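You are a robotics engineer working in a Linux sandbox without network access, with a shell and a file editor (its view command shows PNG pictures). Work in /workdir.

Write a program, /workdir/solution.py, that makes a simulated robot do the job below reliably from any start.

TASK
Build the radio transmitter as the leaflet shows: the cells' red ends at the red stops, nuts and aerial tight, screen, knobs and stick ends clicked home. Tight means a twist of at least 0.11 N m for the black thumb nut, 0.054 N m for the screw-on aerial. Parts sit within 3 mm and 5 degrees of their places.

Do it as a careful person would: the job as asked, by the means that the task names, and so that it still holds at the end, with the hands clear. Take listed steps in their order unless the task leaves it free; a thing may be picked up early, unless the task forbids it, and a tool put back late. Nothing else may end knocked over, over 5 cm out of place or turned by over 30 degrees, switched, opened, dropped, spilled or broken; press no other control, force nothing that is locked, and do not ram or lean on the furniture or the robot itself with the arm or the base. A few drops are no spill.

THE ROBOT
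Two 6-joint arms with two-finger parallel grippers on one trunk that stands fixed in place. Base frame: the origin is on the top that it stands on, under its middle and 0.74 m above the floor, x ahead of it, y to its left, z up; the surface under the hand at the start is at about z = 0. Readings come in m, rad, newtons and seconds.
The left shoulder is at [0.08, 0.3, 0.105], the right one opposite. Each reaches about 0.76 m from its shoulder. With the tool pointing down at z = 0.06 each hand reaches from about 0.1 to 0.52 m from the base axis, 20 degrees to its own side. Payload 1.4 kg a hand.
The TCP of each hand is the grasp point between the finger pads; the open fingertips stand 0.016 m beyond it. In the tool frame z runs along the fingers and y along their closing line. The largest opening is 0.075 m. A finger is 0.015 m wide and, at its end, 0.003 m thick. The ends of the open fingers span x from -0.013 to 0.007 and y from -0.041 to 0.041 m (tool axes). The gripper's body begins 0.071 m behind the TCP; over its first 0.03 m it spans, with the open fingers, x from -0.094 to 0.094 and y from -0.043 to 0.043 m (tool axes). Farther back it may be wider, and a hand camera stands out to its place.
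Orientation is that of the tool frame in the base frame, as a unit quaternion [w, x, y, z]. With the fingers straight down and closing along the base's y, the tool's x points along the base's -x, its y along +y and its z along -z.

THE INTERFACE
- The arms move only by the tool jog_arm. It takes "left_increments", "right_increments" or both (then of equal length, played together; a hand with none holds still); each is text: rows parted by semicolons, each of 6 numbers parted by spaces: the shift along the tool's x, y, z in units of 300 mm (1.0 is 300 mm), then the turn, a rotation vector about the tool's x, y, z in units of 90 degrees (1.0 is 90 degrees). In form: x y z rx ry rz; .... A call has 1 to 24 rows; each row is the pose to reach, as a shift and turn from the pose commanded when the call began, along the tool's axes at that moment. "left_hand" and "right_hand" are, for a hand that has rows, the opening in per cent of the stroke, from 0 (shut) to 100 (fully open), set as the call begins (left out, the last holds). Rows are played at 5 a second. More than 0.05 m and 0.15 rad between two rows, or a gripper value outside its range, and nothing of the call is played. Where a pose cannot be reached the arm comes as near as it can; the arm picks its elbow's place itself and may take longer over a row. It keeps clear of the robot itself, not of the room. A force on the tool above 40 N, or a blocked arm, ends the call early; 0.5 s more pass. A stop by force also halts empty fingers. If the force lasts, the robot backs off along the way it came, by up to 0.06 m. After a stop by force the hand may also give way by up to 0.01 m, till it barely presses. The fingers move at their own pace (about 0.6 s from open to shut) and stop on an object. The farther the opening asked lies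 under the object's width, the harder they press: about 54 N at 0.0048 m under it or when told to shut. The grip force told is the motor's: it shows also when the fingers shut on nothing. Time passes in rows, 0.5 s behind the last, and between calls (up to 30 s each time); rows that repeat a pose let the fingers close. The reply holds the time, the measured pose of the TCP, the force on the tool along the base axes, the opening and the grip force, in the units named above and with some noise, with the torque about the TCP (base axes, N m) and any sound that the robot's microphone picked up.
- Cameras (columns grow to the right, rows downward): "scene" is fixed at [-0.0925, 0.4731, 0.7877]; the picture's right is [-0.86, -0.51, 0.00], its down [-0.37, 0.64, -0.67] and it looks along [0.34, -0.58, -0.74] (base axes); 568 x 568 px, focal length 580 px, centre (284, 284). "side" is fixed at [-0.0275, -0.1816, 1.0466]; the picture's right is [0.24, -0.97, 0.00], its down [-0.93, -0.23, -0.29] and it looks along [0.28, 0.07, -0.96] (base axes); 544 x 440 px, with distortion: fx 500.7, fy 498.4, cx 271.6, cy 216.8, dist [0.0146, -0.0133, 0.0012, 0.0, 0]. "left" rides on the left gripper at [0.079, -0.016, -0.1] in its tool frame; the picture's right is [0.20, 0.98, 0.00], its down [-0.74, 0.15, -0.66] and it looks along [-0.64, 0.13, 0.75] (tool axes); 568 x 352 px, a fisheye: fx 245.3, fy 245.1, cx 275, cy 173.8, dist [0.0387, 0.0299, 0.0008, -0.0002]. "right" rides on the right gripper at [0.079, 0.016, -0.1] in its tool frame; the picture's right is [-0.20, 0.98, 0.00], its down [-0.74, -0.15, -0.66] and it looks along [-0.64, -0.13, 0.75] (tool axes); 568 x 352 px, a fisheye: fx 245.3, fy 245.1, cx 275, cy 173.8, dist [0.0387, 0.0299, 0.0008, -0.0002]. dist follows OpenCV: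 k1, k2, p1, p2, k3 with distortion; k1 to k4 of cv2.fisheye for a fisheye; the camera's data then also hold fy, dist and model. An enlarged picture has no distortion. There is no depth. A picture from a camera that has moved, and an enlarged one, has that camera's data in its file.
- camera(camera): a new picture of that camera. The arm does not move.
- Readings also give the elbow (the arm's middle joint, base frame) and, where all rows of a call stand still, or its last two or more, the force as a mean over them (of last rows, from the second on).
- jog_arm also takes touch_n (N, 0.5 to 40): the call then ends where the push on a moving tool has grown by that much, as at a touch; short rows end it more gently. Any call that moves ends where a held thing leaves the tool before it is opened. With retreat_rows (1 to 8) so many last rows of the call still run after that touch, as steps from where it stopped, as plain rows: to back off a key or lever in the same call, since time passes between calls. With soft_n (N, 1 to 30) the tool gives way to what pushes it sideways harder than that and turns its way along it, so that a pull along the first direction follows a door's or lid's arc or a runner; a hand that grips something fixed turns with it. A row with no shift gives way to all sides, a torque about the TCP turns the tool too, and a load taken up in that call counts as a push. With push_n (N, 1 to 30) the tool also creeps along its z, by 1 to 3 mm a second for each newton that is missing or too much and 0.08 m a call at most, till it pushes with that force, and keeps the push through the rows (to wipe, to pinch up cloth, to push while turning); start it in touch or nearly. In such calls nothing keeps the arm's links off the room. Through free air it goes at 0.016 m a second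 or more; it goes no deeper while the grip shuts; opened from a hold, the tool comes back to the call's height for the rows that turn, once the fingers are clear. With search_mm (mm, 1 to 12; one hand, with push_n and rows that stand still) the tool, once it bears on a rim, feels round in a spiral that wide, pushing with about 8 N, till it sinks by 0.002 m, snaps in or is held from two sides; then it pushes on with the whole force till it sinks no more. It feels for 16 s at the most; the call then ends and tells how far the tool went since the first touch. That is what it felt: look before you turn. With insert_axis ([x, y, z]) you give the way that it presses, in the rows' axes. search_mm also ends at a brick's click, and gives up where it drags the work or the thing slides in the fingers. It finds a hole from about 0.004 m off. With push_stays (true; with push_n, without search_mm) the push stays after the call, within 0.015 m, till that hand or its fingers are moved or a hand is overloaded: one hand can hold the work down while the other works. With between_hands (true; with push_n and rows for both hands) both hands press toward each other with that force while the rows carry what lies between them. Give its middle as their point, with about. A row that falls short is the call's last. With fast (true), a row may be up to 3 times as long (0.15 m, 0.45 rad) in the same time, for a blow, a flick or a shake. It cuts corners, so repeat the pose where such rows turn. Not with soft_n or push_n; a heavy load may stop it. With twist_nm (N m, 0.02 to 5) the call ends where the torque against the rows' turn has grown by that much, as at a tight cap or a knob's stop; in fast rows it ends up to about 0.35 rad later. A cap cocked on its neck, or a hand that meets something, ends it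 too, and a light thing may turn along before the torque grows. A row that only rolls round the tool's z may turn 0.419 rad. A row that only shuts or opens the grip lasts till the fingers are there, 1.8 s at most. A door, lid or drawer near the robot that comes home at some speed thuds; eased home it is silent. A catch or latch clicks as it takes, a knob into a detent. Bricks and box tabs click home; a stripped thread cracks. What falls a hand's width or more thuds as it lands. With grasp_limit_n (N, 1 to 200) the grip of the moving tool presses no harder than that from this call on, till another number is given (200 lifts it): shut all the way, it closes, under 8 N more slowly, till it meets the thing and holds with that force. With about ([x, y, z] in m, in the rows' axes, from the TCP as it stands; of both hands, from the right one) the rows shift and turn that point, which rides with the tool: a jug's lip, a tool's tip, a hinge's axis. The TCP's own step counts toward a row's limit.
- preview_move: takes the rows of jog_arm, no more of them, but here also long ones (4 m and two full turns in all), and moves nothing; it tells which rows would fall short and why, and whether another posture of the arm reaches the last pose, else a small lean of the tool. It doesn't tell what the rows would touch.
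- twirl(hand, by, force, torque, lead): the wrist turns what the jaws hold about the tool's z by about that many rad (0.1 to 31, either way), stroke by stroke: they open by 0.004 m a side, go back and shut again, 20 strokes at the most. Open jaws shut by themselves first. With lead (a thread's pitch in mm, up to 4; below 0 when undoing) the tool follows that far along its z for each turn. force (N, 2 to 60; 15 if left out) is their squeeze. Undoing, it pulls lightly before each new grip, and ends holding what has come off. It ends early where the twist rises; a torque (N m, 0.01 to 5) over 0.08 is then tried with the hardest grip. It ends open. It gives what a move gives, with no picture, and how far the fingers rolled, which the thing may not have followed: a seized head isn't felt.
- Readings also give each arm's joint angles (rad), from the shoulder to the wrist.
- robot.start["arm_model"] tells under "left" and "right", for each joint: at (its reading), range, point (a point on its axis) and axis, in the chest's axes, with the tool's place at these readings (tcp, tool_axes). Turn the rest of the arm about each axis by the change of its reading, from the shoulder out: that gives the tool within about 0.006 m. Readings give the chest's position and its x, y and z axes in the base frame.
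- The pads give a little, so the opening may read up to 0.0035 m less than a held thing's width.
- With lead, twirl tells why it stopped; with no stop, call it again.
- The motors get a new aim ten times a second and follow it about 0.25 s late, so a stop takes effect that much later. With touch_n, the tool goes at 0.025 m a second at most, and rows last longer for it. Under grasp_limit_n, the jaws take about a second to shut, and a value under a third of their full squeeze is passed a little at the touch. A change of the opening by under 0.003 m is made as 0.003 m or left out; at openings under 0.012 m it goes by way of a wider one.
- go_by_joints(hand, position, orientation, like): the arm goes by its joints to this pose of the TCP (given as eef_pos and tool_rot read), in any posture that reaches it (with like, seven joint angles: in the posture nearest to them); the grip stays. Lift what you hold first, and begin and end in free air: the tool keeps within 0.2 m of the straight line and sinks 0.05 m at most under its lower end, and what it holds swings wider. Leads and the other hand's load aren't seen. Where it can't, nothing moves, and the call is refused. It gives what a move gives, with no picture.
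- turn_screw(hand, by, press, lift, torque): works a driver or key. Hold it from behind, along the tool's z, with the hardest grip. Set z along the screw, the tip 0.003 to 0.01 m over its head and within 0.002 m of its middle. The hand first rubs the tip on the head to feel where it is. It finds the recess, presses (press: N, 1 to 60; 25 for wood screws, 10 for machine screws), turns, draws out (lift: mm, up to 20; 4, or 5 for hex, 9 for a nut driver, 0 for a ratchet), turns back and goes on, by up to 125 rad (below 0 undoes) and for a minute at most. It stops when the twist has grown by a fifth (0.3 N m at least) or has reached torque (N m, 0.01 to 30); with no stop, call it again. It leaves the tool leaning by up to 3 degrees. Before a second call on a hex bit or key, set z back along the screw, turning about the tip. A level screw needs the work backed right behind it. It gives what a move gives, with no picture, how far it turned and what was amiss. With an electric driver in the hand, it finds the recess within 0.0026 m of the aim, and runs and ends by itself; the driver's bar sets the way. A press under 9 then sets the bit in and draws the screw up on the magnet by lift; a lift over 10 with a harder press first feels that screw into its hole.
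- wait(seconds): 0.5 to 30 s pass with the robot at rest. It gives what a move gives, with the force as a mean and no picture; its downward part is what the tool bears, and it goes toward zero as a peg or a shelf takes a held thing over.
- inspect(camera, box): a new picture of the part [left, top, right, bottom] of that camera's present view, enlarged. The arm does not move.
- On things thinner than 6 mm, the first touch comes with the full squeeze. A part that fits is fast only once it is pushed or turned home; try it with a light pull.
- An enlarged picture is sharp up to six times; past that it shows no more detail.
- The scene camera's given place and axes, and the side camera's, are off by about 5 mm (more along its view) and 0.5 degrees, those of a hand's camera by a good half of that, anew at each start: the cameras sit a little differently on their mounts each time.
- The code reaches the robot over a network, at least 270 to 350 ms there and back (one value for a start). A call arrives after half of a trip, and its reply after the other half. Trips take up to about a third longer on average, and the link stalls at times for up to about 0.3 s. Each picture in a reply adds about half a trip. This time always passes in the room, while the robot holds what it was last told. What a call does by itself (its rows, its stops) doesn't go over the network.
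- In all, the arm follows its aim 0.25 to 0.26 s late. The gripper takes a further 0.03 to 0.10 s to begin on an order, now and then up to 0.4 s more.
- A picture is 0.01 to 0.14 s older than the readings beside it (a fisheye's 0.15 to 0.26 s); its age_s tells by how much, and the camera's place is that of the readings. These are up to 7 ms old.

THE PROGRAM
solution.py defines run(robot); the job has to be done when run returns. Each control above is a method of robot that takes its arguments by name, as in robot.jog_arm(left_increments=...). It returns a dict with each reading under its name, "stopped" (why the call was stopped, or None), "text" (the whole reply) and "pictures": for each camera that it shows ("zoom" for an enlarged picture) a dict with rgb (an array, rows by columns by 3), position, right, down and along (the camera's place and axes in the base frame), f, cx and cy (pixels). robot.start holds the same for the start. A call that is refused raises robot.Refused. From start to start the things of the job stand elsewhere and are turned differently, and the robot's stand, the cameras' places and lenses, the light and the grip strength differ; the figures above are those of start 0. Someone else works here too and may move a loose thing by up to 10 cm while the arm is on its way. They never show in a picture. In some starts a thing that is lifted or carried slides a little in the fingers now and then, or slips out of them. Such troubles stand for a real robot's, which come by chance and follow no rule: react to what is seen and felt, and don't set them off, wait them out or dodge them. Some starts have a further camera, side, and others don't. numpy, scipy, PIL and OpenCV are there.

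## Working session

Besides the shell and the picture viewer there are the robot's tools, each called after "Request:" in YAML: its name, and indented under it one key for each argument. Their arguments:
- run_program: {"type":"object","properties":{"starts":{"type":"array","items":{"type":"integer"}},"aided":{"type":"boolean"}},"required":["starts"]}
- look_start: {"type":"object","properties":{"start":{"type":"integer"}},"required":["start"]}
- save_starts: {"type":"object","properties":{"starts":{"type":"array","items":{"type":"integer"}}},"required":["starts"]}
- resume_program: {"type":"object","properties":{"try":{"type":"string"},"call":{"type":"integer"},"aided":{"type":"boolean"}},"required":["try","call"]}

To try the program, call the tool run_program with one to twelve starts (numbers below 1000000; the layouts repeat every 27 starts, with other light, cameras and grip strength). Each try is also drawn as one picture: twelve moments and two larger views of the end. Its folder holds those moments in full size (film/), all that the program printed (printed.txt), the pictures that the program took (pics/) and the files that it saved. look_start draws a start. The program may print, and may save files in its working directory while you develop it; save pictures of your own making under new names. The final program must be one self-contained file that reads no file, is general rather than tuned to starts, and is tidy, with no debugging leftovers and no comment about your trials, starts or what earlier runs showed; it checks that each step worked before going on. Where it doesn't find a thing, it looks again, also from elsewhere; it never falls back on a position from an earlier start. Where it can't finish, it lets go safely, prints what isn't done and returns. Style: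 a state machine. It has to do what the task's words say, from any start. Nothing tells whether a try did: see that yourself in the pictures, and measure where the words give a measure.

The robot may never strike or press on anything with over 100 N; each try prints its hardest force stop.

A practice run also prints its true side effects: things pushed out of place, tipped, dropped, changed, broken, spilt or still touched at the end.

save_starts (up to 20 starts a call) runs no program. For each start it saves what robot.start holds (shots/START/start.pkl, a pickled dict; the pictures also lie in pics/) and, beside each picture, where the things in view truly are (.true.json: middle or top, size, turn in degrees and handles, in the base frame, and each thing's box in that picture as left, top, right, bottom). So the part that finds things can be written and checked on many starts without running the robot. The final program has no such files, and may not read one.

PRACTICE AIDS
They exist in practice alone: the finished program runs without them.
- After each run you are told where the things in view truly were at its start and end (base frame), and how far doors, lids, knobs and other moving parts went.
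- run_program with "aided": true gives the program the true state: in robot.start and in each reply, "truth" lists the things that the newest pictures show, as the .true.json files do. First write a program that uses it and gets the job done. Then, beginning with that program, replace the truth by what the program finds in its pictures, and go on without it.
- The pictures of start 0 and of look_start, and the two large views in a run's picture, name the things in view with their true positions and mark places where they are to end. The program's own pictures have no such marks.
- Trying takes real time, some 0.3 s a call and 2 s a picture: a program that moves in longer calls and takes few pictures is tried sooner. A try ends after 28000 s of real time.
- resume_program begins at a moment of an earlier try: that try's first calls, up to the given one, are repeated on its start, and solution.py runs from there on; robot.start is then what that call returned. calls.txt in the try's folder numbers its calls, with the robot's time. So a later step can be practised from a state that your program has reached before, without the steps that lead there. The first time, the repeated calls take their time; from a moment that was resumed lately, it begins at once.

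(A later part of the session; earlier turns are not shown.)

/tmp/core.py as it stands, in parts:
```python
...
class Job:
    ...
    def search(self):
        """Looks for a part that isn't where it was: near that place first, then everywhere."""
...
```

```bash
cd /workdir; cat src/m_job.py
```

```text
# ---------------------------------------------------------------- the job

class Unfinished(Exception):
    """The job can't go on."""


class Job:
    """The state machine: each state does its work, checks it, and returns the next state."""

    OVERHEAD = 55 * MM
    PECKS = ((0, 0), (-1.1, 0), (1.1, 0), (0, 1.2), (0, -1.2), (-2.2, 0), (2.2, 0))

    def __init__(self, robot):
        self.body = Body(robot)
        self.things, self.letdowns, self.seated, self.steps = [], [], {}, list(STEPS)
        self.sight = Sight(self.body, self.things)
        self.first_wall = min(-0.42, self.body.hands[1].pose[1, 3] - 0.1)
        self.chart = self.blank_chart()
        self.chance = np.random.default_rng(0)
        self.thing = self.taking = self.leaving = self.spin = self.last_seen = self.turning = None
        self.final, self.patience, self.barred, self.misses, self.clicks, self.turned = False, 1.0, [], 0, 0, 0.0

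    def run(self):
        state = self.wake
        try:
            while state:
                try:
                    state = state()
                except Slip:
                    state = self.recover
        except (Unfinished, self.body.robot.Refused) as reason:
            self.give_up(reason)

    def give_up(self, reason):
        """Puts down what is held, draws the hands back and tells what is left."""
        print("Not done:", ", ".join(step.kind.name for step in self.steps), "-", reason)
        self.patience = 1.0
        with contextlib.suppress(Unfinished, Slip, self.body.robot.Refused):
            while self.taking and self.hand.load:
                self.put_aside()()
            if self.taking:
                self.release(self.hand.opening + 8 * MM)
        with contextlib.suppress(Slip, self.body.robot.Refused):
            self.withdraw()

    def spend(self, share):
        """Uses up a share of the patience that there is for one step."""
        self.patience -= share
        if self.patience < 0:
            raise Unfinished("the " + self.step.kind.name + " could not be put in")

    @property
    def step(self):
        return self.steps[0]

    @property
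    def hand(self):
        return self.taking.hand

    @property
    def back(self):
        return next((thing for thing in self.things if thing.kind is BACK), None)

    def loose(self, kind):
        return [thing for thing in self.things if thing.kind is kind and thing not in self.seated.values()]

    def missing(self, kind):
        return kind.count - sum(thing.kind is kind for thing in self.things)

    # ------------------------------------------------------------ moving about

    def blank_chart(self):
        return Chart([hand.foot for hand in self.body.hands], self.first_wall)

    def planner(self, without=None, blanket=0.0):
        return Planner(self.body.hands, self.chart.relief([thing for thing in self.things if thing is not without], blanket),
                       self.barred)

    def go(self, hand, pose, opening=None):
        """Brings the hand to a pose by a clear way, over all loose things if it can, and tells whether it got there."""
        width = hand.opening if opening is None else max(opening, hand.opening)
        for blanket in (self.OVERHEAD, 0.0):
            planner = self.planner(blanket=blanket)
            way = planner.route(hand, pose, width)
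            if way is None and self.park(self.body.other(hand)):
                way = planner.route(hand, pose, width)
            if way is not None:
                return hand.travel(way, opening)
        return False

    def park(self, hand):
        """Folds the arm away over its own side, and tells whether it had to move."""
        for swing, blanket in itertools.product((0.7, 0.4, 0.1), (self.OVERHEAD, 0.0)):
            folded = np.array([swing * hand.side, -0.2, 1.65, 1.25, 0, 0])
            if np.abs(hand.joints - folded).max() < 0.1:
                return False
            planner = self.planner(blanket=blanket)
            if planner.passable(hand, folded[None], hand.opening, 0.02):
                way = planner.route(hand, hand.arm.links(folded)[6, 0], hand.opening)
                if way is not None:
                    return hand.travel(way)
        return False

    def visit(self, hand, point, span, distance):
        """Brings the hand's camera over a point, and tells whether it could."""
        views, costs = self.sight.views(hand, self.planner(blanket=self.OVERHEAD), point, span, distance)
        order = np.argsort(costs + 0.5 * self.chance.random(len(costs)))
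        return any(self.go(hand, hand.arm.links(views[number])[6, 0]) for number in order[:4])

    def frame_on(self, hand, thing):
        """A picture of a thing from where the hand is."""
        spread = 3 * thing.doubt + 6 * MM + self.sight.sway(hand, hand.joints, thing.middle)[:3, :3].trace() ** 0.5
        return hand.picture(carry(thing.pose, thing.shape.corners), spread)

    def confirm(self, hand, thing):
        """Measures a thing from where the hand is, and tells whether it is there."""
        thing.doubt = max(thing.doubt, 4 * MM)
        picture = self.frame_on(hand, thing)
        fit = self.sight.locate(picture, thing)
        return fit is not None and fit.count > 120 and max(merit(picture, thing.kind, fit), fit.score - 0.02) > 0.5

    # ------------------------------------------------------------ getting to know the arms and the table

    def wake(self):
        """Finds a shell to calibrate the arms by."""
        cameras = [camera for camera in ("scene", "side") if camera in self.body.robot.start["pictures"]]
        pictures = [self.body.overview(camera) for camera in cameras]
        for hand in self.body.hands:
            self.park(hand)
        pictures += [self.body.overview(camera) for camera in cameras]
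        self.take_stock(pictures, (BACK, FACE), 0.74)
        for distance in (0.4, 0.33, 0.44):
            if not self.things:
                self.take_stock(self.sweep(self.chart.around(np.array([0.28, 0]), 0.25), distance), (BACK, FACE), 0.7)
        if not self.things:
            raise Unfinished("neither shell is to be seen")
        for thing in self.things:
            thing.put(flat(thing.pose), 0.01)
        self.chart = self.blank_chart()
        return self.calibrate

    def calibrate(self):
        """Looks at the shells with each hand from the sides that tell most about the arm's errors."""
        marks = list(self.things)
        for hand in self.body.hands:
            self.park(self.body.other(hand))
            planner, sightings = self.planner(blanket=self.chart.UNSEEN), self.sight.calibration.sightings[hand.arm]
            trimmed, tried = False, [hand.joints]
            for _ in range(16):
                if len(sightings) == 8:
                    break
                trimmed = trimmed or trim_camera(hand)
                distances, margin = ((0.22, 0.32), 0.015) if len(sightings) > 1 else ((0.36,), 0.04)
                options = [(cost - self.sight.gain(hand, joints, mark.middle), mark, joints)
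                           for mark in marks for distance in distances
                           for joints, cost in zip(*self.sight.views(hand, planner, mark.middle, 0.1, distance, margin))
                           if np.abs(tried - joints).max(1).min() > 0.3]
                for _, mark, joints in sorted(options, key=lambda option: option[0] + self.chance.random())[:6]:
                    way = planner.route(hand, hand.arm.links(joints)[6, 0], hand.opening)
                    tried.append(joints)
                    if way is not None and hand.travel(way):
                        self.sight.locate(self.frame_on(hand, mark), mark)
                        break
                for mark in marks:
                    mark.pose = flat(mark.pose) if mark.spot is None else self.sight.calibration.pose_of(mark.spot)
            if len(sightings) < 3 or not trimmed:
                raise Unfinished("the " + hand.name + " arm can't be calibrated")
        self.chart = self.blank_chart()
        return self.survey

    def sweep(self, wanted, distance):
        """Pictures from that distance which between them show the wanted cells of the chart."""
        pictures, chart, span = [], self.chart, 0.38 * distance
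        chances = 2 * wanted
        for hand in sorted(self.body.hands, key=lambda hand: hand.pose[1, 3] * hand.side):
            while True:
                own = (chances > 0) & (chart.y * hand.side >= 0) & (chart.y > chart.wall - 0.12)
                amount = cv2.boxFilter(own.astype(np.float32), -1, (int(1.3 * span / chart.PITCH) | 1,) * 2, normalize=False)
                worthwhile = amount >= (200 if distance > 0.35 else 8)
                if not worthwhile.any():
                    break
                pull = worthwhile * cv2.GaussianBlur(amount, (0, 0), 6) * np.exp(-norm(chart.points - hand.pose[:3, 3]) / 0.5)
                point = chart.points[np.unravel_index(pull.argmax(), pull.shape)]
                if abs(point[1]) < 0.2:
                    self.park(self.body.other(hand))
                if self.visit(hand, point, span, distance):
                    pictures.append(hand.picture(point, span))
                    labels = tones_of(pictures[-1])
                    chances[chart.add(pictures[-1], labels == TONES.index("table"), labels > 0)] = 0
                    chart.update(self.things)
                chances -= chart.around(point, span)
        return pictures

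    def letdowns_at(self, point):
        """How often a thing that was thought to be there has not borne a closer look."""
        return sum(norm(point - place) < 0.012 for place in self.letdowns)

    def take_stock(self, pictures, kinds, least, toppled=False):
        """Adds the missing things of those kinds that the pictures show."""
        for kind in kinds:
            if self.missing(kind):
                found = find(pictures, kind, self.things, self.chart, self.sight.sway, least - 0.12 * (kind is TRAY), toppled)
                sure = [thing for worth, thing in found if kind is TRAY or worth - 0.08 * self.letdowns_at(thing.middle) > least]
                self.things += sure[:self.missing(kind)]
                self.chart.update(self.things)

    def survey(self):
        """Looks over the whole table, then closer at what is not explained."""
        self.take_stock(self.sweep(self.chart.bench, 0.36), KINDS, 0.73)
        for distance, least in ((0.27, 0.71), (0.22, 0.68)):
            if any(self.missing(kind) for kind in KINDS if kind is not TRAY):
                self.take_stock(self.sweep(self.chart.puzzling, distance), KINDS, least, True)
        return self.choose

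    def search(self):
        """Looks for a part that isn't where it was: near that place first, then everywhere."""
        kind = self.step.kind if self.back else BACK
        rounds = [(None, 0.33, 0.7), (None, 0.26, 0.64)]
        if self.last_seen is not None:
            rounds[:0] = [(0.06, 0.28, 0.72), (0.14, 0.28, 0.68)]
        missing = self.missing(kind)
        for radius, distance, least in rounds:
            pictures = self.sweep(self.chart.around(self.last_seen, radius) if radius else self.chart.bench, distance)
            self.take_stock(pictures, [kind], least, True)
            if radius and self.back and self.missing(kind) == missing:
                worth, thing = find_fallen(pictures, kind, self.things, self.chart, self.sight.sway, self.last_seen)
                if thing and worth - 0.08 * self.letdowns_at(thing.middle) > least:
                    self.things.append(thing)
            if self.missing(kind) < missing:
                return self.choose
        if self.back and self.loose(kind):
            return self.choose
        raise Unfinished("the " + kind.name + " is nowhere to be seen")

    def lose(self, thing):
        self.last_seen = thing.middle
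        self.letdowns.append(thing.middle)
        self.things.remove(thing)
        return self.search

    def recover(self):
        """Opens the hand that has lost its load, and has the load looked for."""
        hand = self.hand
        self.last_seen, hand.load = carry(hand.pose @ hand.in_hand, self.thing.shape.middle), None
        hand.set_opening(hand.grip.width + 8 * MM)
        return self.search

    def move_work(self, motion):
        for thing in (self.back, *self.seated.values()):
            thing.pose = motion @ thing.pose

    def locate_work(self, picture):
        """Moves the shell and all that is in it to where the picture shows it, and tells whether it does."""
        mark = self.seated.get(FACE_STEP, self.back)
        self.move_work(flat(self.back.pose) @ inverse(self.back.pose))
        for doubt in (2.5 * MM, 8 * MM):
            seen = Thing(mark.kind, mark.pose, doubt)
            fit = self.sight.locate(picture, seen)
            if fit and (doubt < 5 * MM or fit.score > 0.62):
                self.move_work(seen.pose @ inverse(mark.pose))
                return True
        return False

    def track(self):
        """Has a free hand look for the shell, with all that is in it, round the place where it was."""
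        self.spend(0.1)
        parts, before = [self.back, *self.seated.values()], self.back.pose
        pieces = [piece.moved(inverse(before) @ part.pose) for part in parts for piece in part.shape.pieces]
        work = Kind("radio", pieces, 1, ("white" if FACE_STEP in self.seated else "dark", " ".join(TONES[2:]), 9000, 60000))
        others = [thing for thing in self.things if thing not in parts]
        hands = [hand for hand in self.body.hands if not hand.load]
        for attempt, hand in zip(range(10), itertools.cycle(hands)):
            point = (before[:3, 3] + self.chance.normal(0, 0.012 * attempt, 3)) * [1, 1, 0]
            self.park(self.body.other(hand))
            if self.visit(hand, point, 0.15, 0.38):
                for _, found in find([hand.picture(point, 0.2)], work, others, self.chart, self.sight.sway, 0.62)[:1]:
                    self.move_work(flat(found.pose) @ inverse(before))
                    self.chart.update(self.things)
                    return self.reroute if self.hand.load else self.choose
        raise Unfinished("the shell is nowhere to be seen")

    # ------------------------------------------------------------ fetching a part

    @property
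    def seat(self):
        step = self.step
        return self.seated[step.on].pose @ inverse(step.on.seat) @ step.seat if step.on else self.back.pose @ step.seat

    def goals(self, planner):
        """The stances in which the next part can be put in."""
        step = self.step
        stances = planner.stances(step.kind, step.kind.grips, shifted(self.seat, step.short * UP), step.rise + 0.012,
                                  most_lean=(10 if step.push else 25) * DEG, least_room=0.04, push=step.push)
        for stance in stances.values() if step.twist else ():
            stroke = planner.turning(stance.hand, stance.part, stance.grip, stance.opening)
< truncated lines 298-350 >
...rn self.lose(thing)
        part = thing.kind.nearest(thing.pose, stance.part)
        if norm(thing.middle - before) > 8 * MM or norm(gap(part, stance.part)[3:]) > 15 * DEG:
            return self.choose
        stance.part = part
        return self.grasp

    def grasp(self):
        """Lowers the open fingers round the part, shuts them and lifts it."""
        hand, thing, stance = self.hand, self.thing, self.taking
        tool, above = stance.part @ stance.grip.pose, hand.pose
        if hand.glide(shifted(tool, 14 * MM * stance.away), stride=0.01)[2] < -10 * MM:
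            hand.glide(above)
            return self.bar(stance)
        if hand.glide(tool, stride=0.005)[2] > -5 * MM and hand.settle(tool, 0.7 * MM, 2)[2] > -3.5 * MM:
            held = inverse(hand.pose) @ stance.part
            hand.set_opening(0, 4)
            if stance.grip.least - 5 * MM < hand.opening < stance.grip.width + 2 * MM:
                hand.anchor = hand.in_hand = self.squared(held, stance.grip)
                hand.grip = stance.grip
                self.take_up()
                hand.glide(shifted(hand.pose, 0.025 * stance.away / stance.away[2]), stride=0.01)
                self.sight.weigh_load(hand.picture(self.framing()))
                return self.carry if self.final else self.set_down
            hand.set_opening(stance.opening)
        hand.glide(above)
        self.spend(0.05)
        return self.bar(stance) if self.chance.random() < 0.5 else self.choose

    @staticmethod
    def squared(held, grip):
        """How a part sits in the hand once the pads have centred and squared it."""
        nominal = inverse(grip.pose)
        pivot = np.array([0, 0, 12 * MM])
        miss = gap(shifted(held, -pivot) @ inverse(shifted(nominal, -pivot)), np.eye(4)) * [1, 0, 1, 0, 1, 0]
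        return frame(None, pivot) @ nudged(np.eye(4), miss) @ shifted(nominal, -pivot)

    def framing(self, *others):
        """Points round the load, for a picture of it."""
        pose, shape = self.hand.pose @ self.hand.in_hand, self.hand.load.shape
        corners = carry(pose, shape.corners)
        return np.vstack([corners + unit(corners - carry(pose, shape.middle)) * 0.012, *others])

    def reroute(self):
        """Finds a new way to the seat for the load, or else a place on the table."""
        self.spend(0.03)
        self.leaving = self.goals(self.planner()).get((self.hand, self.hand.grip))
        return self.carry if self.leaving else self.put_aside

    def put_aside(self):
        """Finds a place on the table for the load."""
        self.spend(0.05)
        key = self.hand, self.hand.grip
        stances = [stop[key] for stop in self.planner().stops(self.thing, [self.hand.grip]) if key in stop]
        self.leaving = min(stances, key=lambda stance: stance.cost, default=self.taking)
        return self.set_down

    def set_down(self):
        """Stands the load on the table."""
        hand, thing, stance = self.hand, self.thing, self.leaving
        if not self.go(hand, shifted(stance.part, 0.02 * UP) @ inverse(hand.in_hand)):
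            return self.bar(stance)
        self.sight.weigh_load(hand.picture(self.framing()))
        tool = stance.part @ inverse(hand.in_hand)
        if hand.glide(shifted(tool, 3 * MM * UP), stride=0.006, free=False)[2] < -6 * MM:
            hand.glide(shifted(hand.pose, 0.03 * UP))
            return self.bar(stance)
        for _ in range(4):
            if hand.glide(shifted(tool, (min(hand.pose[2, 3] - tool[2, 3], 2 * MM) - 4 * MM) * UP), 0.002, free=False)[2] < -1.3 * MM:
                break
        self.release(stance.opening)
        thing.put(stance.part, (8 if stance.grip.rough else 4) * MM)
        return self.choose if self.sight.locate(self.frame_on(hand, thing), thing) else self.lose(thing)

    def take_up(self):
        """Counts the part as the hand's load."""
        self.things.remove(self.thing)
        self.hand.load = self.thing

    def let_go(self):
        """Counts the load among the things again, where it now is."""
        hand = self.hand
        thing, hand.load = hand.load, None
        thing.put(hand.pose @ hand.in_hand, 3 * MM)
        self.things.append(thing)

    def release(self, opening):
        """Eases the hand, opens it and draws it up."""
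        hand = self.hand
        hand.press(0, 1)
        if hand.load:
            self.let_go()
        hand.set_opening(opening, 1)
        hand.glide(shifted(hand.pose, 0.03 * UP), stride=0.008)

    # ------------------------------------------------------------ putting a part in

    def over_seat(self, height):
        """The tool's pose that holds the load so high over its seat."""
        shift = self.back.pose[:3, :3] @ [0, self.step.bias * (height < 8 * MM), height]
        return shifted(self.seat, shift) @ self.spin @ inverse(self.hand.in_hand)

    @property
    def height(self):
        return self.hand.pose[2, 3] - self.over_seat(0)[2, 3]

    def carry(self):
        """Brings the load over its seat, and makes sure that the work is still there."""
        hand, step, before = self.hand, self.step, self.seat
        self.spin = frame(before[:3, :3].T @ step.kind.nearest(before, self.leaving.part)[:3, :3])
        hover = self.hover(self.over_seat(step.rise + 10 * MM), hand.opening)
        if step.kind is FACE:
            asides = [hover @ frame(None, [back, side * far, 0]) for far, back in ((0.15, 0), (0.13, -0.05), (0.13, 0.05)) for side in (-1, 1)]
            asides[:2] = sorted(asides[:2], key=lambda pose: norm(pose[:3, 3] - hand.pose[:3, 3]))
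            looks = (hand.picture(carry(self.back.pose, BACK.shape.box)) for pose in asides
                     if hand.arm.room(hand.arm.joints(pose)) > 0.05 and self.go(hand, pose))
            if not any(map(self.locate_work, looks)) and self.misses % 2 == 0:
                self.misses += 1
                return self.track
            hover = self.hover(self.over_seat(step.rise + 10 * MM), hand.opening)
        if not self.go(hand, hover):
            return self.bar(self.leaving)
        if not self.study_seat():
            return self.track
        return self.reroute if norm(gap(self.seat, before) * [1, 1, 0, 0, 0, 0.08]) > 12 * MM else self.align

    def study_seat(self):
        """Measures the load and the work in one picture, and tells whether the work is there."""
        step = self.step
        picture = self.hand.picture(self.framing(carry(self.seat, circle(0, 0, 0, 70, 8)) + step.rise * UP))
        self.sight.weigh_load(picture)
        if step.kind is FACE:
            return True
        if not self.locate_work(picture):
            return False
        guide = self.seated.get(step.on, self.back)
        if step.on or FACE_STEP in self.seated:
            fit = self.sight.refine(picture, guide, [0.8, 0.8, 0.2], [0.2, 0.2, 0.5])
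            if fit.score > FIRM:
                guide.pose = nudged(guide.pose, gap(fit.pose, guide.pose) * [1, 1, 0, 0, 0, 1])
        return True

    def align(self):
        """Holds the load just over its guide."""
        hand, clear = self.hand, self.step.rise + 2.5 * MM
        for _ in range(4):
            target = self.over_seat(clear)
            miss = gap(target, hand.pose)
            if miss[2] < -6 * MM and norm(miss[:2]) > 2 * MM:
                hand.glide(shifted(target, -0.7 * miss[2] * UP))
            if norm(miss[:2]) < 1.5 * MM and abs(miss[2]) < 4 * MM:
                hand.settle(target, 0.45 * MM)
                return self.insert
            hand.settle(target, 1.5 * MM, 2)
            self.study_seat()
        return self.retry

    def retry(self):
        """Lifts the load off for another go; when that has failed too often, it is put down and taken anew."""
        self.spend(0.06)
        self.misses += 1
        self.hand.press(0, 1)
        self.hand.glide(shifted(self.hand.pose, max(self.step.rise + 10 * MM - self.height, 5 * MM) * UP), stride=0.005, free=False)
        if self.misses % 2:
            return self.carry
        self.barred.append(self.leaving)
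        return self.put_aside

    def lower(self, height, aside):
        """Lowers the load by stages, that far beside its guide, and tells whether nothing held it up."""
        for _ in range(8):
            before = self.height
            if before < height + 1.2 * MM:
                return True
            left = self.hand.glide(shifted(self.over_seat(max(before - 5 * MM, height)), aside), stride=0.003, free=False)
            if left[2] < -1.8 * MM or self.height > before - 0.3 * MM:
                return False
        return False

    def insert(self):
        """Lowers the load along its guide; where it meets the rim, it is lifted and tried a little to each side."""
        hand, step = self.hand, self.step
        fingertips = carry(inverse(self.back.pose) @ self.over_seat(0), FINGER_ENDS.at(hand.opening))[:, 2].min()
        short = max(step.short, RIM + MM - fingertips) if step.short else 0
        if short > step.short + 4 * MM:
            return self.put_aside
        entered = 5.7 * MM if step.push else step.rise - 2 * MM if step.twist else short + 2.5 * MM
        self.clicks, away = self.body.clicks, unit((self.seat[:3, 3] - hand.eye[:3, 3]) * [1, 1, 0])
        for ahead, sideways in self.PECKS:
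            aside = (ahead * away + sideways * np.cross(UP, away)) * MM
            if aside.any():
                hand.press(0, 1)
                hand.settle(shifted(self.over_seat(self.height + 2.5 * MM), aside), 0.5 * MM, 3, free=False)
            if self.lower(short + MM, aside):
                hand.settle(shifted(self.over_seat(short + MM), aside), 0.7 * MM, 2, free=False)
            if not short or self.height > entered:
                hand.press(2.5)
            if self.height > entered and not aside.any():
                self.study_seat()
            if self.height <= entered:
                return self.push if step.push else self.start_thread if step.twist else self.check
            entered += 0.25 * MM
        return self.retry

    def push(self):
        """Presses the load harder and harder till it clicks home."""
        for force in (10, 18, 25, 31, 36):
            if self.body.clicks > self.clicks:
                break
            self.hand.press(force)
        return self.check if self.body.clicks > self.clicks else self.retry

    def start_thread(self):
        """Leaves the load standing on its thread."""
        self.let_go()
        self.plan_strokes()
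        self.turned = 0.0
        return self.run_down

    def plan_strokes(self):
        hand, part = self.hand, shifted(self.seat, 2 * MM * UP) @ self.spin
        self.turning = self.planner(self.thing).turning(hand, part, hand.grip, self.leaving.opening)

    def along(self):
        """The number of the stroke's posture that the hand is nearest to."""
        return np.abs(self.turning[:, 5] - self.hand.joints[5]).argmin()

    def turn_back(self, number):
        """Opens the fingers and turns them back to that posture of the stroke."""
        number = max(number, 0)
        path = self.turning[number:self.along() + 1][::2][::-1]
        self.hand.stroke(np.vstack([path, self.turning[number]]), self.hand.grip.width + 14 * MM, fast=True)

    def turn(self, path, force, twist):
        """Turns the part while bearing down on it, and tells whether it met that twist."""
        before = self.hand.joints[5]
        stopped = self.hand.stroke(path, 0, force, twist_nm=twist)
        self.turned += self.hand.joints[5] - before
        return "torque" in (stopped or "")

    def run_down(self):
        """Turns the part down its thread, stroke by stroke, till it bears on its seat; one that never does is set on anew."""
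        hand, shut = self.hand, self.hand.grip.width
        for _ in range(200):
            ahead = self.turning[self.along() + 1:][:23]
            if self.turned > 66 or shut < hand.grip.width - 6 * MM:
                break
            if len(ahead):
                if self.turn(ahead, 6, 0.6 * self.step.twist):
                    return self.tighten
                shut = hand.opening
            self.turn_back(len(self.turning) - 24)
        self.spend(0.15)
        hand.glide(shifted(hand.pose, (self.step.rise - 3 * MM) * UP), stride=0.004)
        self.take_up()
        hand.set_opening(0, 4)
        return self.retry

    def tighten(self):
        """Presses on the part, so that the work stays put, and turns it slowly till it has borne the twist twice running."""
        hand = self.hand
        self.spend(0.005)
        self.turn_back(len(self.turning) // 2 - 3)
        self.locate_work(hand.picture(carry(self.seat, circle(0, 0, 0, 110, 8))))
        self.plan_strokes()
        for _ in range(2):
            self.turn_back(len(self.turning) // 2 - 3)
            hand.set_opening(0, 3)
            hand.press(8)
            ahead = self.turning[self.along():][:6]
            path = np.vstack([np.linspace(start, end, 5)[1:] for start, end in zip(ahead, ahead[1:])])
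            if not self.turn(path, 8, self.step.twist):
                hand.press(0, 1)
                return self.run_down
        if self.turned < 20 and self.patience > 0.5:
            self.spend(0.1)
            hand.press(0, 1)
            return self.run_down
        return self.check

    def check(self):
        """Lets the part go, and looks whether it is in its seat."""
        hand, step, thing = self.hand, self.step, self.thing
        self.release(min(self.leaving.opening, hand.grip.width + (4 if step.short else 8) * MM))
        for look in range(3):
            if look:
                self.visit(hand, self.seat[:3, 3], 0.05, 0.2)
            picture = hand.picture(carry(self.seat, circle(0, 0, 0, 180 if step.kind is FACE else 110, 8)))
            self.locate_work(picture)
            fit = match(picture, thing.shape, [self.seat], spread_of([0.7, 0.7, 4], [3, 3, 2]), self.sight.screens(picture, thing))
            miss = gap(fit.pose, self.seat) * (fit.score > FIRM)
            near = fit.score > 0.5 and norm(miss[:2]) < 2.6 * MM and miss[2] < 4 * MM and norm(miss[3:]) < 4.5 * DEG
            if step.kind is FACE:
                near &= (carry(fit.pose, FACE_BY_CELLS) - carry(self.seat, FACE_BY_CELLS))[2] < (4.3 - 3 * self.patience) * MM
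            if step.push or step.twist or near:
                urged = shifted(self.seat, self.back.pose[:3, 1] * step.bias / 4)
                thing.pose = urged if step.kind is FACE else nudged(self.seat, miss * [1, 1, 0, 0, 0, 1])
                self.seated[self.steps.pop(0)] = thing
                self.patience, self.barred, self.misses = 1.0, [], 0
                return self.choose
        self.spend(0.08)
        thing.put(fit.pose, 4 * MM, True)
        return self.choose if fit.score > 0.55 else self.lose(thing)

    def withdraw(self):
        for hand in self.body.hands:
            self.park(hand)


def run(robot):
    Job(robot).run()
```

```bash
cd /workdir; for d in runs/02[4578]_start* runs/031_start*; do [ -f $d/log.txt ] || continue; awk -v d=$d '/== survey|== withdraw/{exit} /find back shell/{b=b" "$(NF-3)$(NF-2)$(NF-1)} /find face shell/{f=f" "$(NF-3)$(NF-2)$(NF-1)} /trim left/{h="L"} /trim right/{h="R"} /locate .* True/{n[h]++} /locate .* False/{m[h]++} END{split(d,a,"start"); print a[2], a[2]%27, "B"b, "F"f, "L"n["L"]"/"m["L"], "R"n["R"]"/"m["R"]}' $d/log.txt; done | sort -k2,2n | cut -c1-150
```

```text
162 0 B 0.76[0.174,0.061] F 0.89[0.387,0.078] L8/ R8/
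189 0 B 0.84[0.168,0.083] F 0.73[0.392,0.08] L8/ R8/
243 0 B 0.50[-0.027,-0.042] F faceshell4 L8/ R8/
163 1 B 0.58[0.308,0.032] F 0.85[0.418,0.232] L8/ R8/
190 1 B 0.80[0.286,0.052] F 0.81[0.413,0.234] L8/ R8/
244 1 B 0.66[0.291,0.054] F 0.82[0.416,0.239] L8/ R8/
218 2 B 0.81[0.244,-0.081] F 0.91[0.355,0.165] L8/ R8/
272 2 B 0.83[0.238,-0.075] F 0.91[0.351,0.162] L8/ R8/
219 3 B 0.51[0.399,0.252] F 0.82[0.409,0.261] L8/ R8/
246 3 B 0.81[0.194,0.088] F 0.91[0.405,0.277] L8/ R8/
220 4 B 0.82[0.162,0.118] F 0.81[0.405,0.259] L8/ R8/
247 4 B 0.79[0.161,0.12] F 0.86[0.389,0.255] L8/ R8/
167 5 B 0.70[0.283,0.149] F 0.85[0.356,0.355] L8/ R8/
275 5 B 0.81[0.279,0.149] F 0.82[0.34,0.351] L8/ R8/
168 6 B 0.83[0.297,-0.056] F 0.90[0.332,0.179] L8/ R8/
249 6 B 0.84[0.285,-0.039] F 0.88[0.335,0.171] L8/ R8/
169 7 B 0.81[0.255,0.049] F 0.89[0.397,0.32] L8/ R8/
250 7 B 0.82[0.282,0.043] F 0.89[0.416,0.334] L8/ R8/
224 8 B 0.80[0.23,0.147] F 0.80[0.406,0.357] L8/ R8/
225 9 B 0.83[0.383,0.097] F 0.87[0.377,0.295] L8/ R8/
252 9 B 0.82[0.389,0.086] F 0.91[0.387,0.287] L8/ R8/
226 10 B 0.69[0.289,0.047] F 0.89[0.365,0.326] L8/ R8/
173 11 B 0.84[0.285,-0.043] F 0.88[0.389,0.203] L8/ R8/
281 11 B 0.82[0.307,-0.058] F 0.88[0.388,0.199] L8/ R8/
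174 12 B 0.83[0.17,0.072] F 0.88[0.396,0.325] L8/ R8/
255 12 B 0.70[0.188,0.07] F 0.91[0.405,0.338] L8/ R8/
229 13 B 0.73[0.204,-0.154] backshell4 F faceshell4 0.93[0.427,-0.084] L8/ R8/
283 13 B backshell4 0.57[0.205,-0.162] F 0.68[0.425,-0.088] 0.86[0.423,-0.078] L8/ R8/
176 14 B 0.52[0.043,-0.115] F 0.81[0.274,0.311] L8/ R8/
257 14 B backshell4 F 0.87[0.274,0.338] L8/ R8/
231 15 B 0.72[0.181,0.12] F 0.85[0.416,0.336] L8/ R8/
178 16 B 0.80[0.284,0.104] F 0.90[0.345,0.341] L8/ R8/
286 16 B 0.83[0.288,0.105] F 0.90[0.347,0.333] L8/ R8/
206 17 B 0.84[0.351,-0.248] F 0.85[0.434,-0.044] L8/ R8/
260 17 B backshell4 F 0.90[0.433,-0.035] L8/ R8/
207 18 B 0.80[0.186,-0.033] F 0.88[0.404,0.106] L8/ R8/
288 18 B 0.56[0.396,0.093] F 0.89[0.397,0.111] L8/ R8/
181 19 B 0.61[0.338,0.159] F 0.85[0.337,0.382] L8/ R8/
208 19 B 0.81[0.34,0.178] F 0.86[0.345,0.383] L8/ R8/
262 19 B 0.82[0.335,0.174] F 0.90[0.341,0.38] L8/ R8/
209 20 B 0.84[0.359,-0.138] F 0.90[0.345,0.08] L8/ R8/
290 20 B 0.50[0.359,0.074] F 0.88[0.357,0.088] L8/ R8/
210 21 B 0.78[0.292,0.156] F 0.83[0.363,0.418] L8/ R8/
291 21 B 0.78[0.289,0.141] F 0.81[0.363,0.402] L8/ R8/
211 22 B 0.51[0.415,0.445] F faceshell4 L8/ R8/
238 22 B 0.82[0.318,0.151] F 0.82[0.413,0.47] L8/ R8/
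212 23 B 0.83[0.287,-0.133] F 0.88[0.42,0.137] L8/ R8/
293 23 B 0.83[0.293,-0.158] F 0.82[0.419,0.127] L8/ R8/
213 24 B 0.85[0.231,0.136] F 0.88[0.436,0.598] L8/ R8/
294 24 B 0.65[0.228,0.125] F 0.89[0.425,0.602] L8/ R2/
214 25 B 0.82[0.263,-0.166] F faceshell4 L8/ R8/
295 25 B 0.80[0.255,-0.132] F 0.85[0.43,0.066] L8/ R8/
215 26 B 0.51[0.186,0.103] F 0.93[0.396,0.287] L8/ R8/
242 26 B 0.82[0.202,0.127] F 0.83[0.405,0.293] L8/ R8/
```

```bash
cd /workdir; sed -n 296,352p src/m_job.py; cat src/i_look.py
```

```text
        for stance in stances.values() if step.twist else ():
            stroke = planner.turning(stance.hand, stance.part, stance.grip, stance.opening)
            stance.cost += 0.22 * max(17 - len(stroke), 0) + 2.2 * bool(stance.grip.lean)
        return stances

    def choose(self):
        """Picks the next step's part, and how to bring it to its seat."""
        if not self.steps:
            return self.withdraw
        kind = self.step.kind
        self.spend(0.025)
        if not self.back or not self.loose(kind):
            return self.search
        for self.thing in sorted(self.loose(kind), key=lambda thing: (thing is not self.thing, norm(thing.middle - self.back.middle))):
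            planner = self.planner(self.thing)
            goals = self.goals(planner)
            taking, leaving = planner.transfer(self.thing, goals)
            if taking:
                self.taking, self.leaving, self.final = taking, leaving, leaving in goals.values()
                return self.approach
        return self.reconsider

    def reconsider(self):
        """Finds no way for a part, so looks closely at it and at what seems to be in the way."""
        self.spend(0.15)
        self.barred, thing = [], self.thing
        self.chart.pare(thing.middle)
        hand = min(self.body.hands, key=lambda hand: abs(norm(thing.middle - hand.foot) - 0.3))
        if self.visit(hand, thing.middle, thing.kind.size / 2 + 0.02, 0.2 + thing.kind.size / 2) and not self.confirm(hand, thing):
            return self.lose(thing)
        self.sweep((self.chart.around(self.thing.middle, 0.16) | self.chart.around(self.back.middle, 0.22)) & self.chart.puzzling, 0.25)
        return self.choose

    def hover(self, tool, opening, away=UP):
        """The pose straight over a tool's pose that is clear of all loose things."""
        joints = self.planner(blanket=self.OVERHEAD).raised(self.hand, tool, opening, 5 * MM, away)[-1]
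        return self.hand.arm.links(joints)[6, 0]

    def bar(self, stance):
        self.barred.append(stance)
        return self.reroute if self.hand.load else self.choose

    def approach(self):
        """Looks at the part from just above it."""
        hand, thing, stance = self.hand, self.thing, self.taking
        self.park(self.body.other(hand))
        hand.set_opening(stance.opening, 1)
        for other in (stance, self.leaving):
            if not hand.reaches(other.tool):
                return self.bar(other)
        if not self.go(hand, self.hover(stance.tool, stance.opening, stance.away)):
            return self.bar(stance)
        before = thing.middle
        if not self.confirm(hand, thing):
            return self.lose(thing)
        part = thing.kind.nearest(thing.pose, stance.part)
        if norm(thing.middle - before) > 8 * MM or norm(gap(part, stance.part)[3:]) > 15 * DEG:


# ---------------------------------------------------------------- measuring things with the hands' cameras

FINGER_RIMS = Shape([finger_outline(-1), finger_outline(1), block(-44, 0, -82, -68, 76, 90, "dark", lines=False)], 0.4)
FIRM = 0.42


def looking_postures():
    """Joint angles, spread by chance, that hold the tool over the table and pointing more or less down."""
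    joints = np.random.default_rng(0).uniform([-1.9, -0.55, 0.6, -0.3, -0.9, -1.95], [1.9, 1.1, 2.6, 1.43, 0.9, 1.95], (120000, 6))
    tools = np.vstack([chain(rows)[6].copy() for rows in np.split(joints, 40)])
    return joints[(tools[:, 2, 2] < -0.35) & (np.abs(tools[:, 2, 3] - 0.09) < 0.12)]


POSTURES = looking_postures()
POSTURE_TOOLS, POSTURE_ARMS = chain(POSTURES)[6].copy(), chain(POSTURES)[1, :, :3] @ [0, 0, 0.08, 1]


def spread_of(shifts, turns, axes=None):
    """The covariance of a pose from spreads in mm and degrees along the axes of a pose."""
    turn = np.eye(6) if axes is None else both_axes(axes)
    return turn @ np.diag(np.r_[np.array(shifts) * MM, np.array(turns) * DEG] ** 2) @ turn.T


def levered(lever):
    """The matrix that takes a step of a pose to a point that lies a lever from its origin."""
    move = np.eye(6)
    move[:3, 3:] = np.cross(lever, np.eye(3))
    return move


def resting_spread(kind, pose, shift, swing, askew):
    """The covariance of a thing that rests on the table, or askew, or on the tray if it is a cell."""
    height, tilt = (3, 8) if askew or kind is CELL else (0.3, 0.15) if abs(pose[2, 2]) > 0.9 else (0.7, 2.5)
    return spread_of([shift / MM, shift / MM, height], [tilt, tilt, swing / DEG])


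def trim_camera(hand):
    """Finds where the camera sits on the hand from the open fingers, and tells whether they showed well."""
    picture = hand.picture(carry(hand.pose, FINGER_RIMS.points[FINGER_RIMS.points[:, 2] > -0.012] * [1, 1.3, 1]))
    tones_of(picture)
    picture.pose = hand.arm.mount
    starts = [slide(picture, FINGER_RIMS, frame(None, depth * MM * picture.pose[:3, 2]), 40)[0] for depth in (0, -3, 3, -6, 6, -9, 9)]
    fit = max((Fit(picture, FINGER_RIMS, start, spread_of([3, 3, 3], [0.3, 0.3, 0.4]), reaches=(8, 6, 4, 2, 2)) for start in starts),
              key=lambda fit: fit.score)
    if fit.score > 0.7:
        hand.arm.mount = inverse(fit.pose) @ hand.arm.mount
    return fit.score > 0.7


def swung(pose, point, angle):
    """The pose turned about the upright through a point of its own."""
    pivot = carry(pose, point)
    return frame(rot_z(angle), pivot) @ shifted(pose, -pivot)


def by_grooves(picture, pose):
    """The pose of a lying stick end, turned end for end if its grooves show on the half that should be smooth."""
    angles = heading(carry(inverse(pose), picture.pose[:3, 3])) + np.linspace(-0.9, 0.9, 25)
    arcs = np.array([np.c_[6.4 * np.cos(angles), 6.4 * np.sin(angles), 0 * angles + z] for z in (3, 5, 7, 14, 16, 18)]) * MM
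    tones = picture.sample(picture.tones, picture.project(carry(pose, arcs))).mean(2)
    smooth, grooved = np.abs(np.diff(tones, 2)).reshape(2, -1).mean(1)
    return pose if grooved > smooth else swung(pose, STICK_END.shape.middle, np.pi)


def rivals(kind, pose, eye):
    """Other poses in which a thing looks much the same: turned end for end, or a cell on, off or half on its tray."""
    if kind in (BOARD, SCREEN):
        return [swung(pose, kind.shape.middle, np.pi)]
    if kind is CELL and pose[2, 3] < 0.018:
        return [frame(rot_z(heading(pose[:3, 2])) @ rot_y(pitch * DEG), eye + (pose[:3, 3] - eye) * (eye[2] - z * MM) / (eye[2] - pose[2, 3]))
                for z, pitch in ((9, 90), (13, 90), (12, 84), (12, 96))]
    return []


def brought(pose, covariance, point, eye, target):
    """The likeliest pose near this one whose point lies on the line of sight to a target."""
    across = np.eye(3) - np.outer(*[unit(target - eye)] * 2)
    rates = across @ levered(pose[:3, :3] @ point)[:3]
    gain = covariance @ rates.T @ np.linalg.inv(rates @ covariance @ rates.T + 1e-12 * np.eye(3))
    return nudged(pose, gain @ across @ (eye - carry(pose, point)))


def matches(picture, shape, poses, covariance, screens, keep=2):
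    """The fits of a shape from the most promising of the poses, where it is expected to be about at the first."""
    eye = picture.pose[:3, 3]
    reach = 3 * picture.focal[0] / norm(carry(poses[0], shape.middle) - eye) * np.linalg.eigvalsh(covariance[:3, :3])[-1] ** 0.5

    def slid(pose, pixels):
        start, worth = slide(picture, shape, pose, int(np.clip(pixels, 6, 110)), screens)
        return worth, brought(pose, covariance + spread_of([0.5] * 3, [0] * 3), shape.middle, eye, carry(start, shape.middle))

    starts = [slid(pose, reach) for pose in poses]
    if reach > 80:
        starts = [slid(start, 30) for _, start in starts]
    starts = [start for _, start in sorted(starts, key=lambda pair: -pair[0])[:keep]]
    fits = [Fit(picture, shape, start, covariance, screens, (12, 8, 5, 3, 2) if reach > 30 else (6, 4, 2)) for start in starts]
    return fits + [Fit(picture, shape, poses[0], covariance, screens, (8, 5, 3, 2))] if reach < 30 else fits


def match(*arguments):
    return max(matches(*arguments), key=lambda fit: fit.score)


class Sight:
    """Measures the things on the table and in the hands, and keeps the arms calibrated by what it sees."""

    def __init__(self, body, things):
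        self.body, self.things = body, things
        self.calibration = Calibration([hand.arm for hand in body.hands])

    def screens(self, picture, thing):
        """What may hide a part of the thing."""
        others = [other for other in self.things if other.pose is not thing.pose and norm(other.middle - thing.middle) < 0.2]
        hand = picture.hand
        held = [(hand.load.shape.solids, picture.tool @ hand.in_hand)] if hand.load else []
        return picture.fingers + held + [(other.shape.solids, other.pose) for other in others]

    def sway(self, hand, joints, point):
        """The covariance that the doubt about the place of a hand's camera, or of a fixed one, adds to a pose at that point."""
        return 4 * self.calibration.doubt_at(hand.arm, joints, point) if hand else spread_of([8] * 3, [0.5] * 3)

    def locate(self, picture, thing):
        """Moves the thing to where the picture shows it, and gives the fit; None if it doesn't show."""
        kind, pose, upright = thing.kind, thing.rested, abs(thing.pose[2, 2]) > 0.7
        swing = min(thing.doubt / (0.6 * kind.size), 0.35)
        covariance = resting_spread(kind, pose, thing.doubt, swing, thing.askew) + self.sway(picture.hand, picture.joints, pose[:3, 3])
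        step = 5 * MM / kind.size
        yaws = sorted(np.arange(-int(2 * swing / step), int(2 * swing / step) + 1) * step, key=abs)
        poses = [swung(pose, thing.shape.middle, yaw) for yaw in (yaws if kind.turns or not upright else [0])]
        screens = self.screens(picture, thing)
        fit = match(picture, thing.shape, poses, covariance, screens)
        if fit.score < 0.7 and covariance[2, 2] > (5 * MM) ** 2:
            steps = np.random.default_rng(0).multivariate_normal(np.zeros(6), covariance / 2, 40)
            fit = match(picture, thing.shape, [fit.pose] + [nudged(pose, step) for step in steps], covariance, screens, 8)
        for rival in rivals(kind, fit.pose, picture.pose[:3, 3]):
            fit = max(fit, match(picture, thing.shape, [rival], spread_of([2, 2, 0.7], [2, 2, 3]), screens), key=lambda fit: fit.score)
        if kind is STICK_END and not upright:
            fit = Fit(picture, thing.shape, by_grooves(picture, fit.pose), covariance, screens, (6, 4, 2, 2))
        if fit.score < FIRM or kind in (BACK, FACE) and (fit.score < 0.46 or fit.count < 60):
            return None
        on_table = pose[2, 3] < 3 * MM and abs(fit.pose[2, 3]) < 8 * MM + 3 * covariance[2, 2] ** 0.5
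        thing.pose, thing.doubt = fit.pose, 1.5 * MM
        if kind in (BACK, FACE) and on_table and fit.score > 0.6:
            self.learn(picture, thing, fit)
        return fit

    def refine(self, picture, thing, shifts, turns):
        """The fit of a part that sits in the work with little play, given in mm and degrees."""
        return Fit(picture, thing.shape, thing.pose, spread_of(shifts, turns), self.screens(picture, thing), (8, 5, 3, 2))

    def learn(self, picture, thing, fit):
        if thing.spot is None:
            thing.spot = self.calibration.new_spot(fit.pose)
        ray = unit(fit.pose[:3, 3] - picture.pose[:3, 3])
        covariance = np.linalg.inv(fit.weight + 1e-3 * np.eye(6)) / 2 + spread_of([0.2] * 3, [0.06] * 3)
        covariance[:3, :3] += np.outer(ray, ray) * (0.2 * MM) ** 2
        axes, seen = both_axes(picture.pose), inverse(picture.pose) @ fit.pose
        self.calibration.add(picture.hand.arm, picture.joints, picture.play, thing.spot, seen, axes.T @ covariance @ axes)
        self.calibration.solve(4)
        self.renew(picture)
        thing.pose = picture.pose @ seen

    @staticmethod
    def renew(picture):
        """Gives a picture the pose that the present calibration tells."""
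        arm = picture.hand.arm
        tool = arm.links(picture.joints, picture.play)[6, 0]
        picture.fingers = [(solids, tool @ inverse(picture.tool) @ place) for solids, place in picture.fingers]
        picture.tool, picture.pose = tool, tool @ arm.camera()

    def weigh_load(self, picture):
        """Measures how the load sits between the fingers, and tells whether it is still there."""
        hand, tool = picture.hand, picture.tool
        expected, shape = tool @ hand.anchor, hand.load.shape
        pivot = tool @ frame(None, [0, 0, 12 * MM])
        lever = levered(expected[:3, 3] - pivot[:3, 3])
        ray = tool[:3, :3] @ unit((carry(hand.anchor, shape.middle) - hand.arm.camera()[:3, 3]) * [1, 0, 1])
        snug = lever @ spread_of([0.8, 0.3, 0.5], [0.7, 1.5, 0.7], tool) @ lever.T
        snug[:3, :3] += np.outer(ray, ray) * (1.2 * MM) ** 2
        fits = {depth: Fit(picture, shape, shifted(expected, depth * MM * ray), snug, picture.fingers, (6, 4, 2, 2)) for depth in (0, -2.5, 2.5)}
        fit = fits[max(fits, key=lambda depth: fits[depth].score - 0.003 * depth ** 2)]
        miss = gap(fit.pose, expected)
        if fit.score < 0.62 or miss @ np.linalg.solve(snug, miss) > 16:
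            loose = lever @ spread_of([2.5, 0.3, 4], [1, 12, 1], tool) @ lever.T
            poses = [pivot @ frame(rot_y(swing * DEG)) @ inverse(pivot) @ expected for swing in (0, -6, 6, -13, 13, -22, 22)]
            best = max((match(picture, shape, [shifted(pose, depth * MM * ray) for pose in poses], loose, picture.fingers, 3)
                        for depth in (0, -4, 4, -8, 8)), key=lambda other: other.score)
            if best.score > max(fit.score + 0.05, FIRM):
                fit, hand.anchor = best, inverse(tool) @ best.pose
        if fit.score < 0.8 * FIRM:
            return False
        hand.in_hand = inverse(tool) @ fit.pose
        return True

    def views(self, hand, planner, point, span, distance, margin=0.02):
        """Clear postures in which the hand's camera shows the span round a point from about that distance, and their costs."""
        cameras = POSTURE_TOOLS @ hand.arm.camera()
        eyes = cameras[:, :3, 3] + hand.foot
        costs = 4 * np.abs(np.log(norm(eyes - point) / distance)) + 3 * np.abs(unit(eyes - point)[:, 2] - 0.93)
        near = np.flatnonzero(costs < 2)
        targets = point + np.vstack([circle(0, 0, 0, 2 * span / MM, 10), circle(0, 0, 0, span / MM, 6), np.zeros((3, 3))])
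        rays = targets - eyes[near, None]
        hand.lens.pose = hand.eye
        free = np.ones(hand.lens.size[::-1], np.uint8)
        for solids, place in hand.fingers():
            blot(hand.lens, free, solids, place, 3, 0)
        free[int(0.8 * len(free)):] = 0
        hand.lens.pose = np.eye(4)
        pixels = hand.lens.project(rays @ cameras[near, :3, :3])
        u, v = np.moveaxis(np.clip(pixels, 0, hand.lens.size - 1).astype(int), 2, 0)
        shown = hand.lens.holds(pixels, 8) & (free[v, u] > 0)
        for bone in (hand.foot * [1, 1, 0.4], hand.foot, POSTURE_ARMS[near] + hand.foot):
            shown &= norm(np.cross(unit(rays), (bone - eyes[near])[:, None])) > 0.055
        costs = costs[near] + 5 * (1 - shown.mean(1)) + 0.1 * np.abs(POSTURES[near] - hand.joints).sum(1)
        best = np.argsort(costs)[:120]
        best = best[planner.leeway(hand, POSTURES[near[best]], hand.opening, margin) >= 0] if len(best) else best
        return POSTURES[near[best]], costs[best]

    def gain(self, hand, joints, point):
        """How much a sighting of the point from there would tell about the arm."""
        doubt = self.calibration.doubt_at(hand.arm, joints, point)
        return np.linalg.slogdet(np.eye(6) + np.linalg.solve(spread_of([0.4] * 3, [0.12] * 3), doubt))[1]
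```

```bash
cd /workdir; sed -n 1,60p src/f_world.py; for s in 272 275 281 283 286 288 290 291 293 295; do echo == $s; awk '/== survey/{on=1} on && /locate (back|face) shell True/' runs/031_start$s/log.txt | python -c "
import sys,re
for l in sys.stdin:
    m=re.search(r'moved \[(.*?)\]',l)
    v=[float(x) for x in m.group(1).split()]
    if abs(v[0])>4 or abs(v[1])>4 or abs(v[5])>2: print(l.rstrip()[:130])
"; done
```

```text
# ---------------------------------------------------------------- what stands on the table

class Thing:
    """A loose thing. doubt is how far, in m, it may be from its pose; spot numbers it for the calibration.

    It is askew if it lies on or against other things.
    """

    def __init__(self, kind, pose, doubt, askew=False):
        self.kind, self.shape = kind, kind.shape
        self.put(pose, doubt, askew)

    @property
    def middle(self):
        return carry(self.pose, self.shape.middle)

    @property
    def rested(self):
        """Its pose as the table or the tray gives it, free of the small errors of a sighting."""
        if self.askew or self.kind is CELL and self.middle[2] > 11 * MM or self.kind.lowest(self.pose) > 3 * MM:
            return self.pose
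        pose, rest = max(itertools.product(self.kind.spins(self.pose), self.kind.stances),
                         key=lambda pair: pair[0][2, :3] @ pair[1][2, :3])
        tilt = np.cross(pose[:3, :3] @ rest[2, :3], UP)
        return shifted(self.kind.resting(rot(tilt) @ pose[:3, :3]), self.middle * [1, 1, 0])

    def put(self, pose, doubt, askew=False):
        self.pose, self.doubt, self.askew, self.spot = pose, doubt, askew, None


def disc(radius):
    steps = np.arange(-int(radius), int(radius) + 1)
    return (np.hypot(*np.meshgrid(steps, steps)) <= radius).astype(np.uint8)


class Relief:
    """The heights over the table in cells of 1 mm, and widened copies of them for bulkier parts of the arms."""

    CORNER, CELLS, TALL = np.array([-0.4, -1.0]), (1240, 1900), 1.0

    def __init__(self, room, feet, things):
        heights = np.zeros(self.CELLS, np.float32)
        hulls = [carry(thing.pose, solid.corners) for thing in things for solid in thing.shape.solids]
        for corners in sorted(hulls, key=lambda hull: hull[:, 2].max()):
            self.draw(heights, corners)
        heights = np.maximum(heights, room)
        self.wide = cv2.dilate(cv2.dilate(heights, np.ones((9, 9)))[::8, ::8], disc(5))
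        self.exact = heights = np.maximum(heights, feet)
        self.fine = cv2.dilate(heights, disc(1.5))
        self.coarse = cv2.dilate(cv2.dilate(heights, np.ones((3, 3)))[::2, ::2], disc(3))

    @classmethod
    def draw(cls, heights, corners):
        cells = np.rint((corners[:, 1::-1] - cls.CORNER[::-1]) / MM * 16).astype(np.int32)
        cv2.fillConvexPoly(heights, cv2.convexHull(cells), float(corners[:, 2].max()), shift=4)

    def over(self, heights, points):
        """How high the lowest of the points is over one of the maps."""
== 272
== 275
== 281
== 283
== 286
== 288
== 290
== 291
== 293
== 295
```

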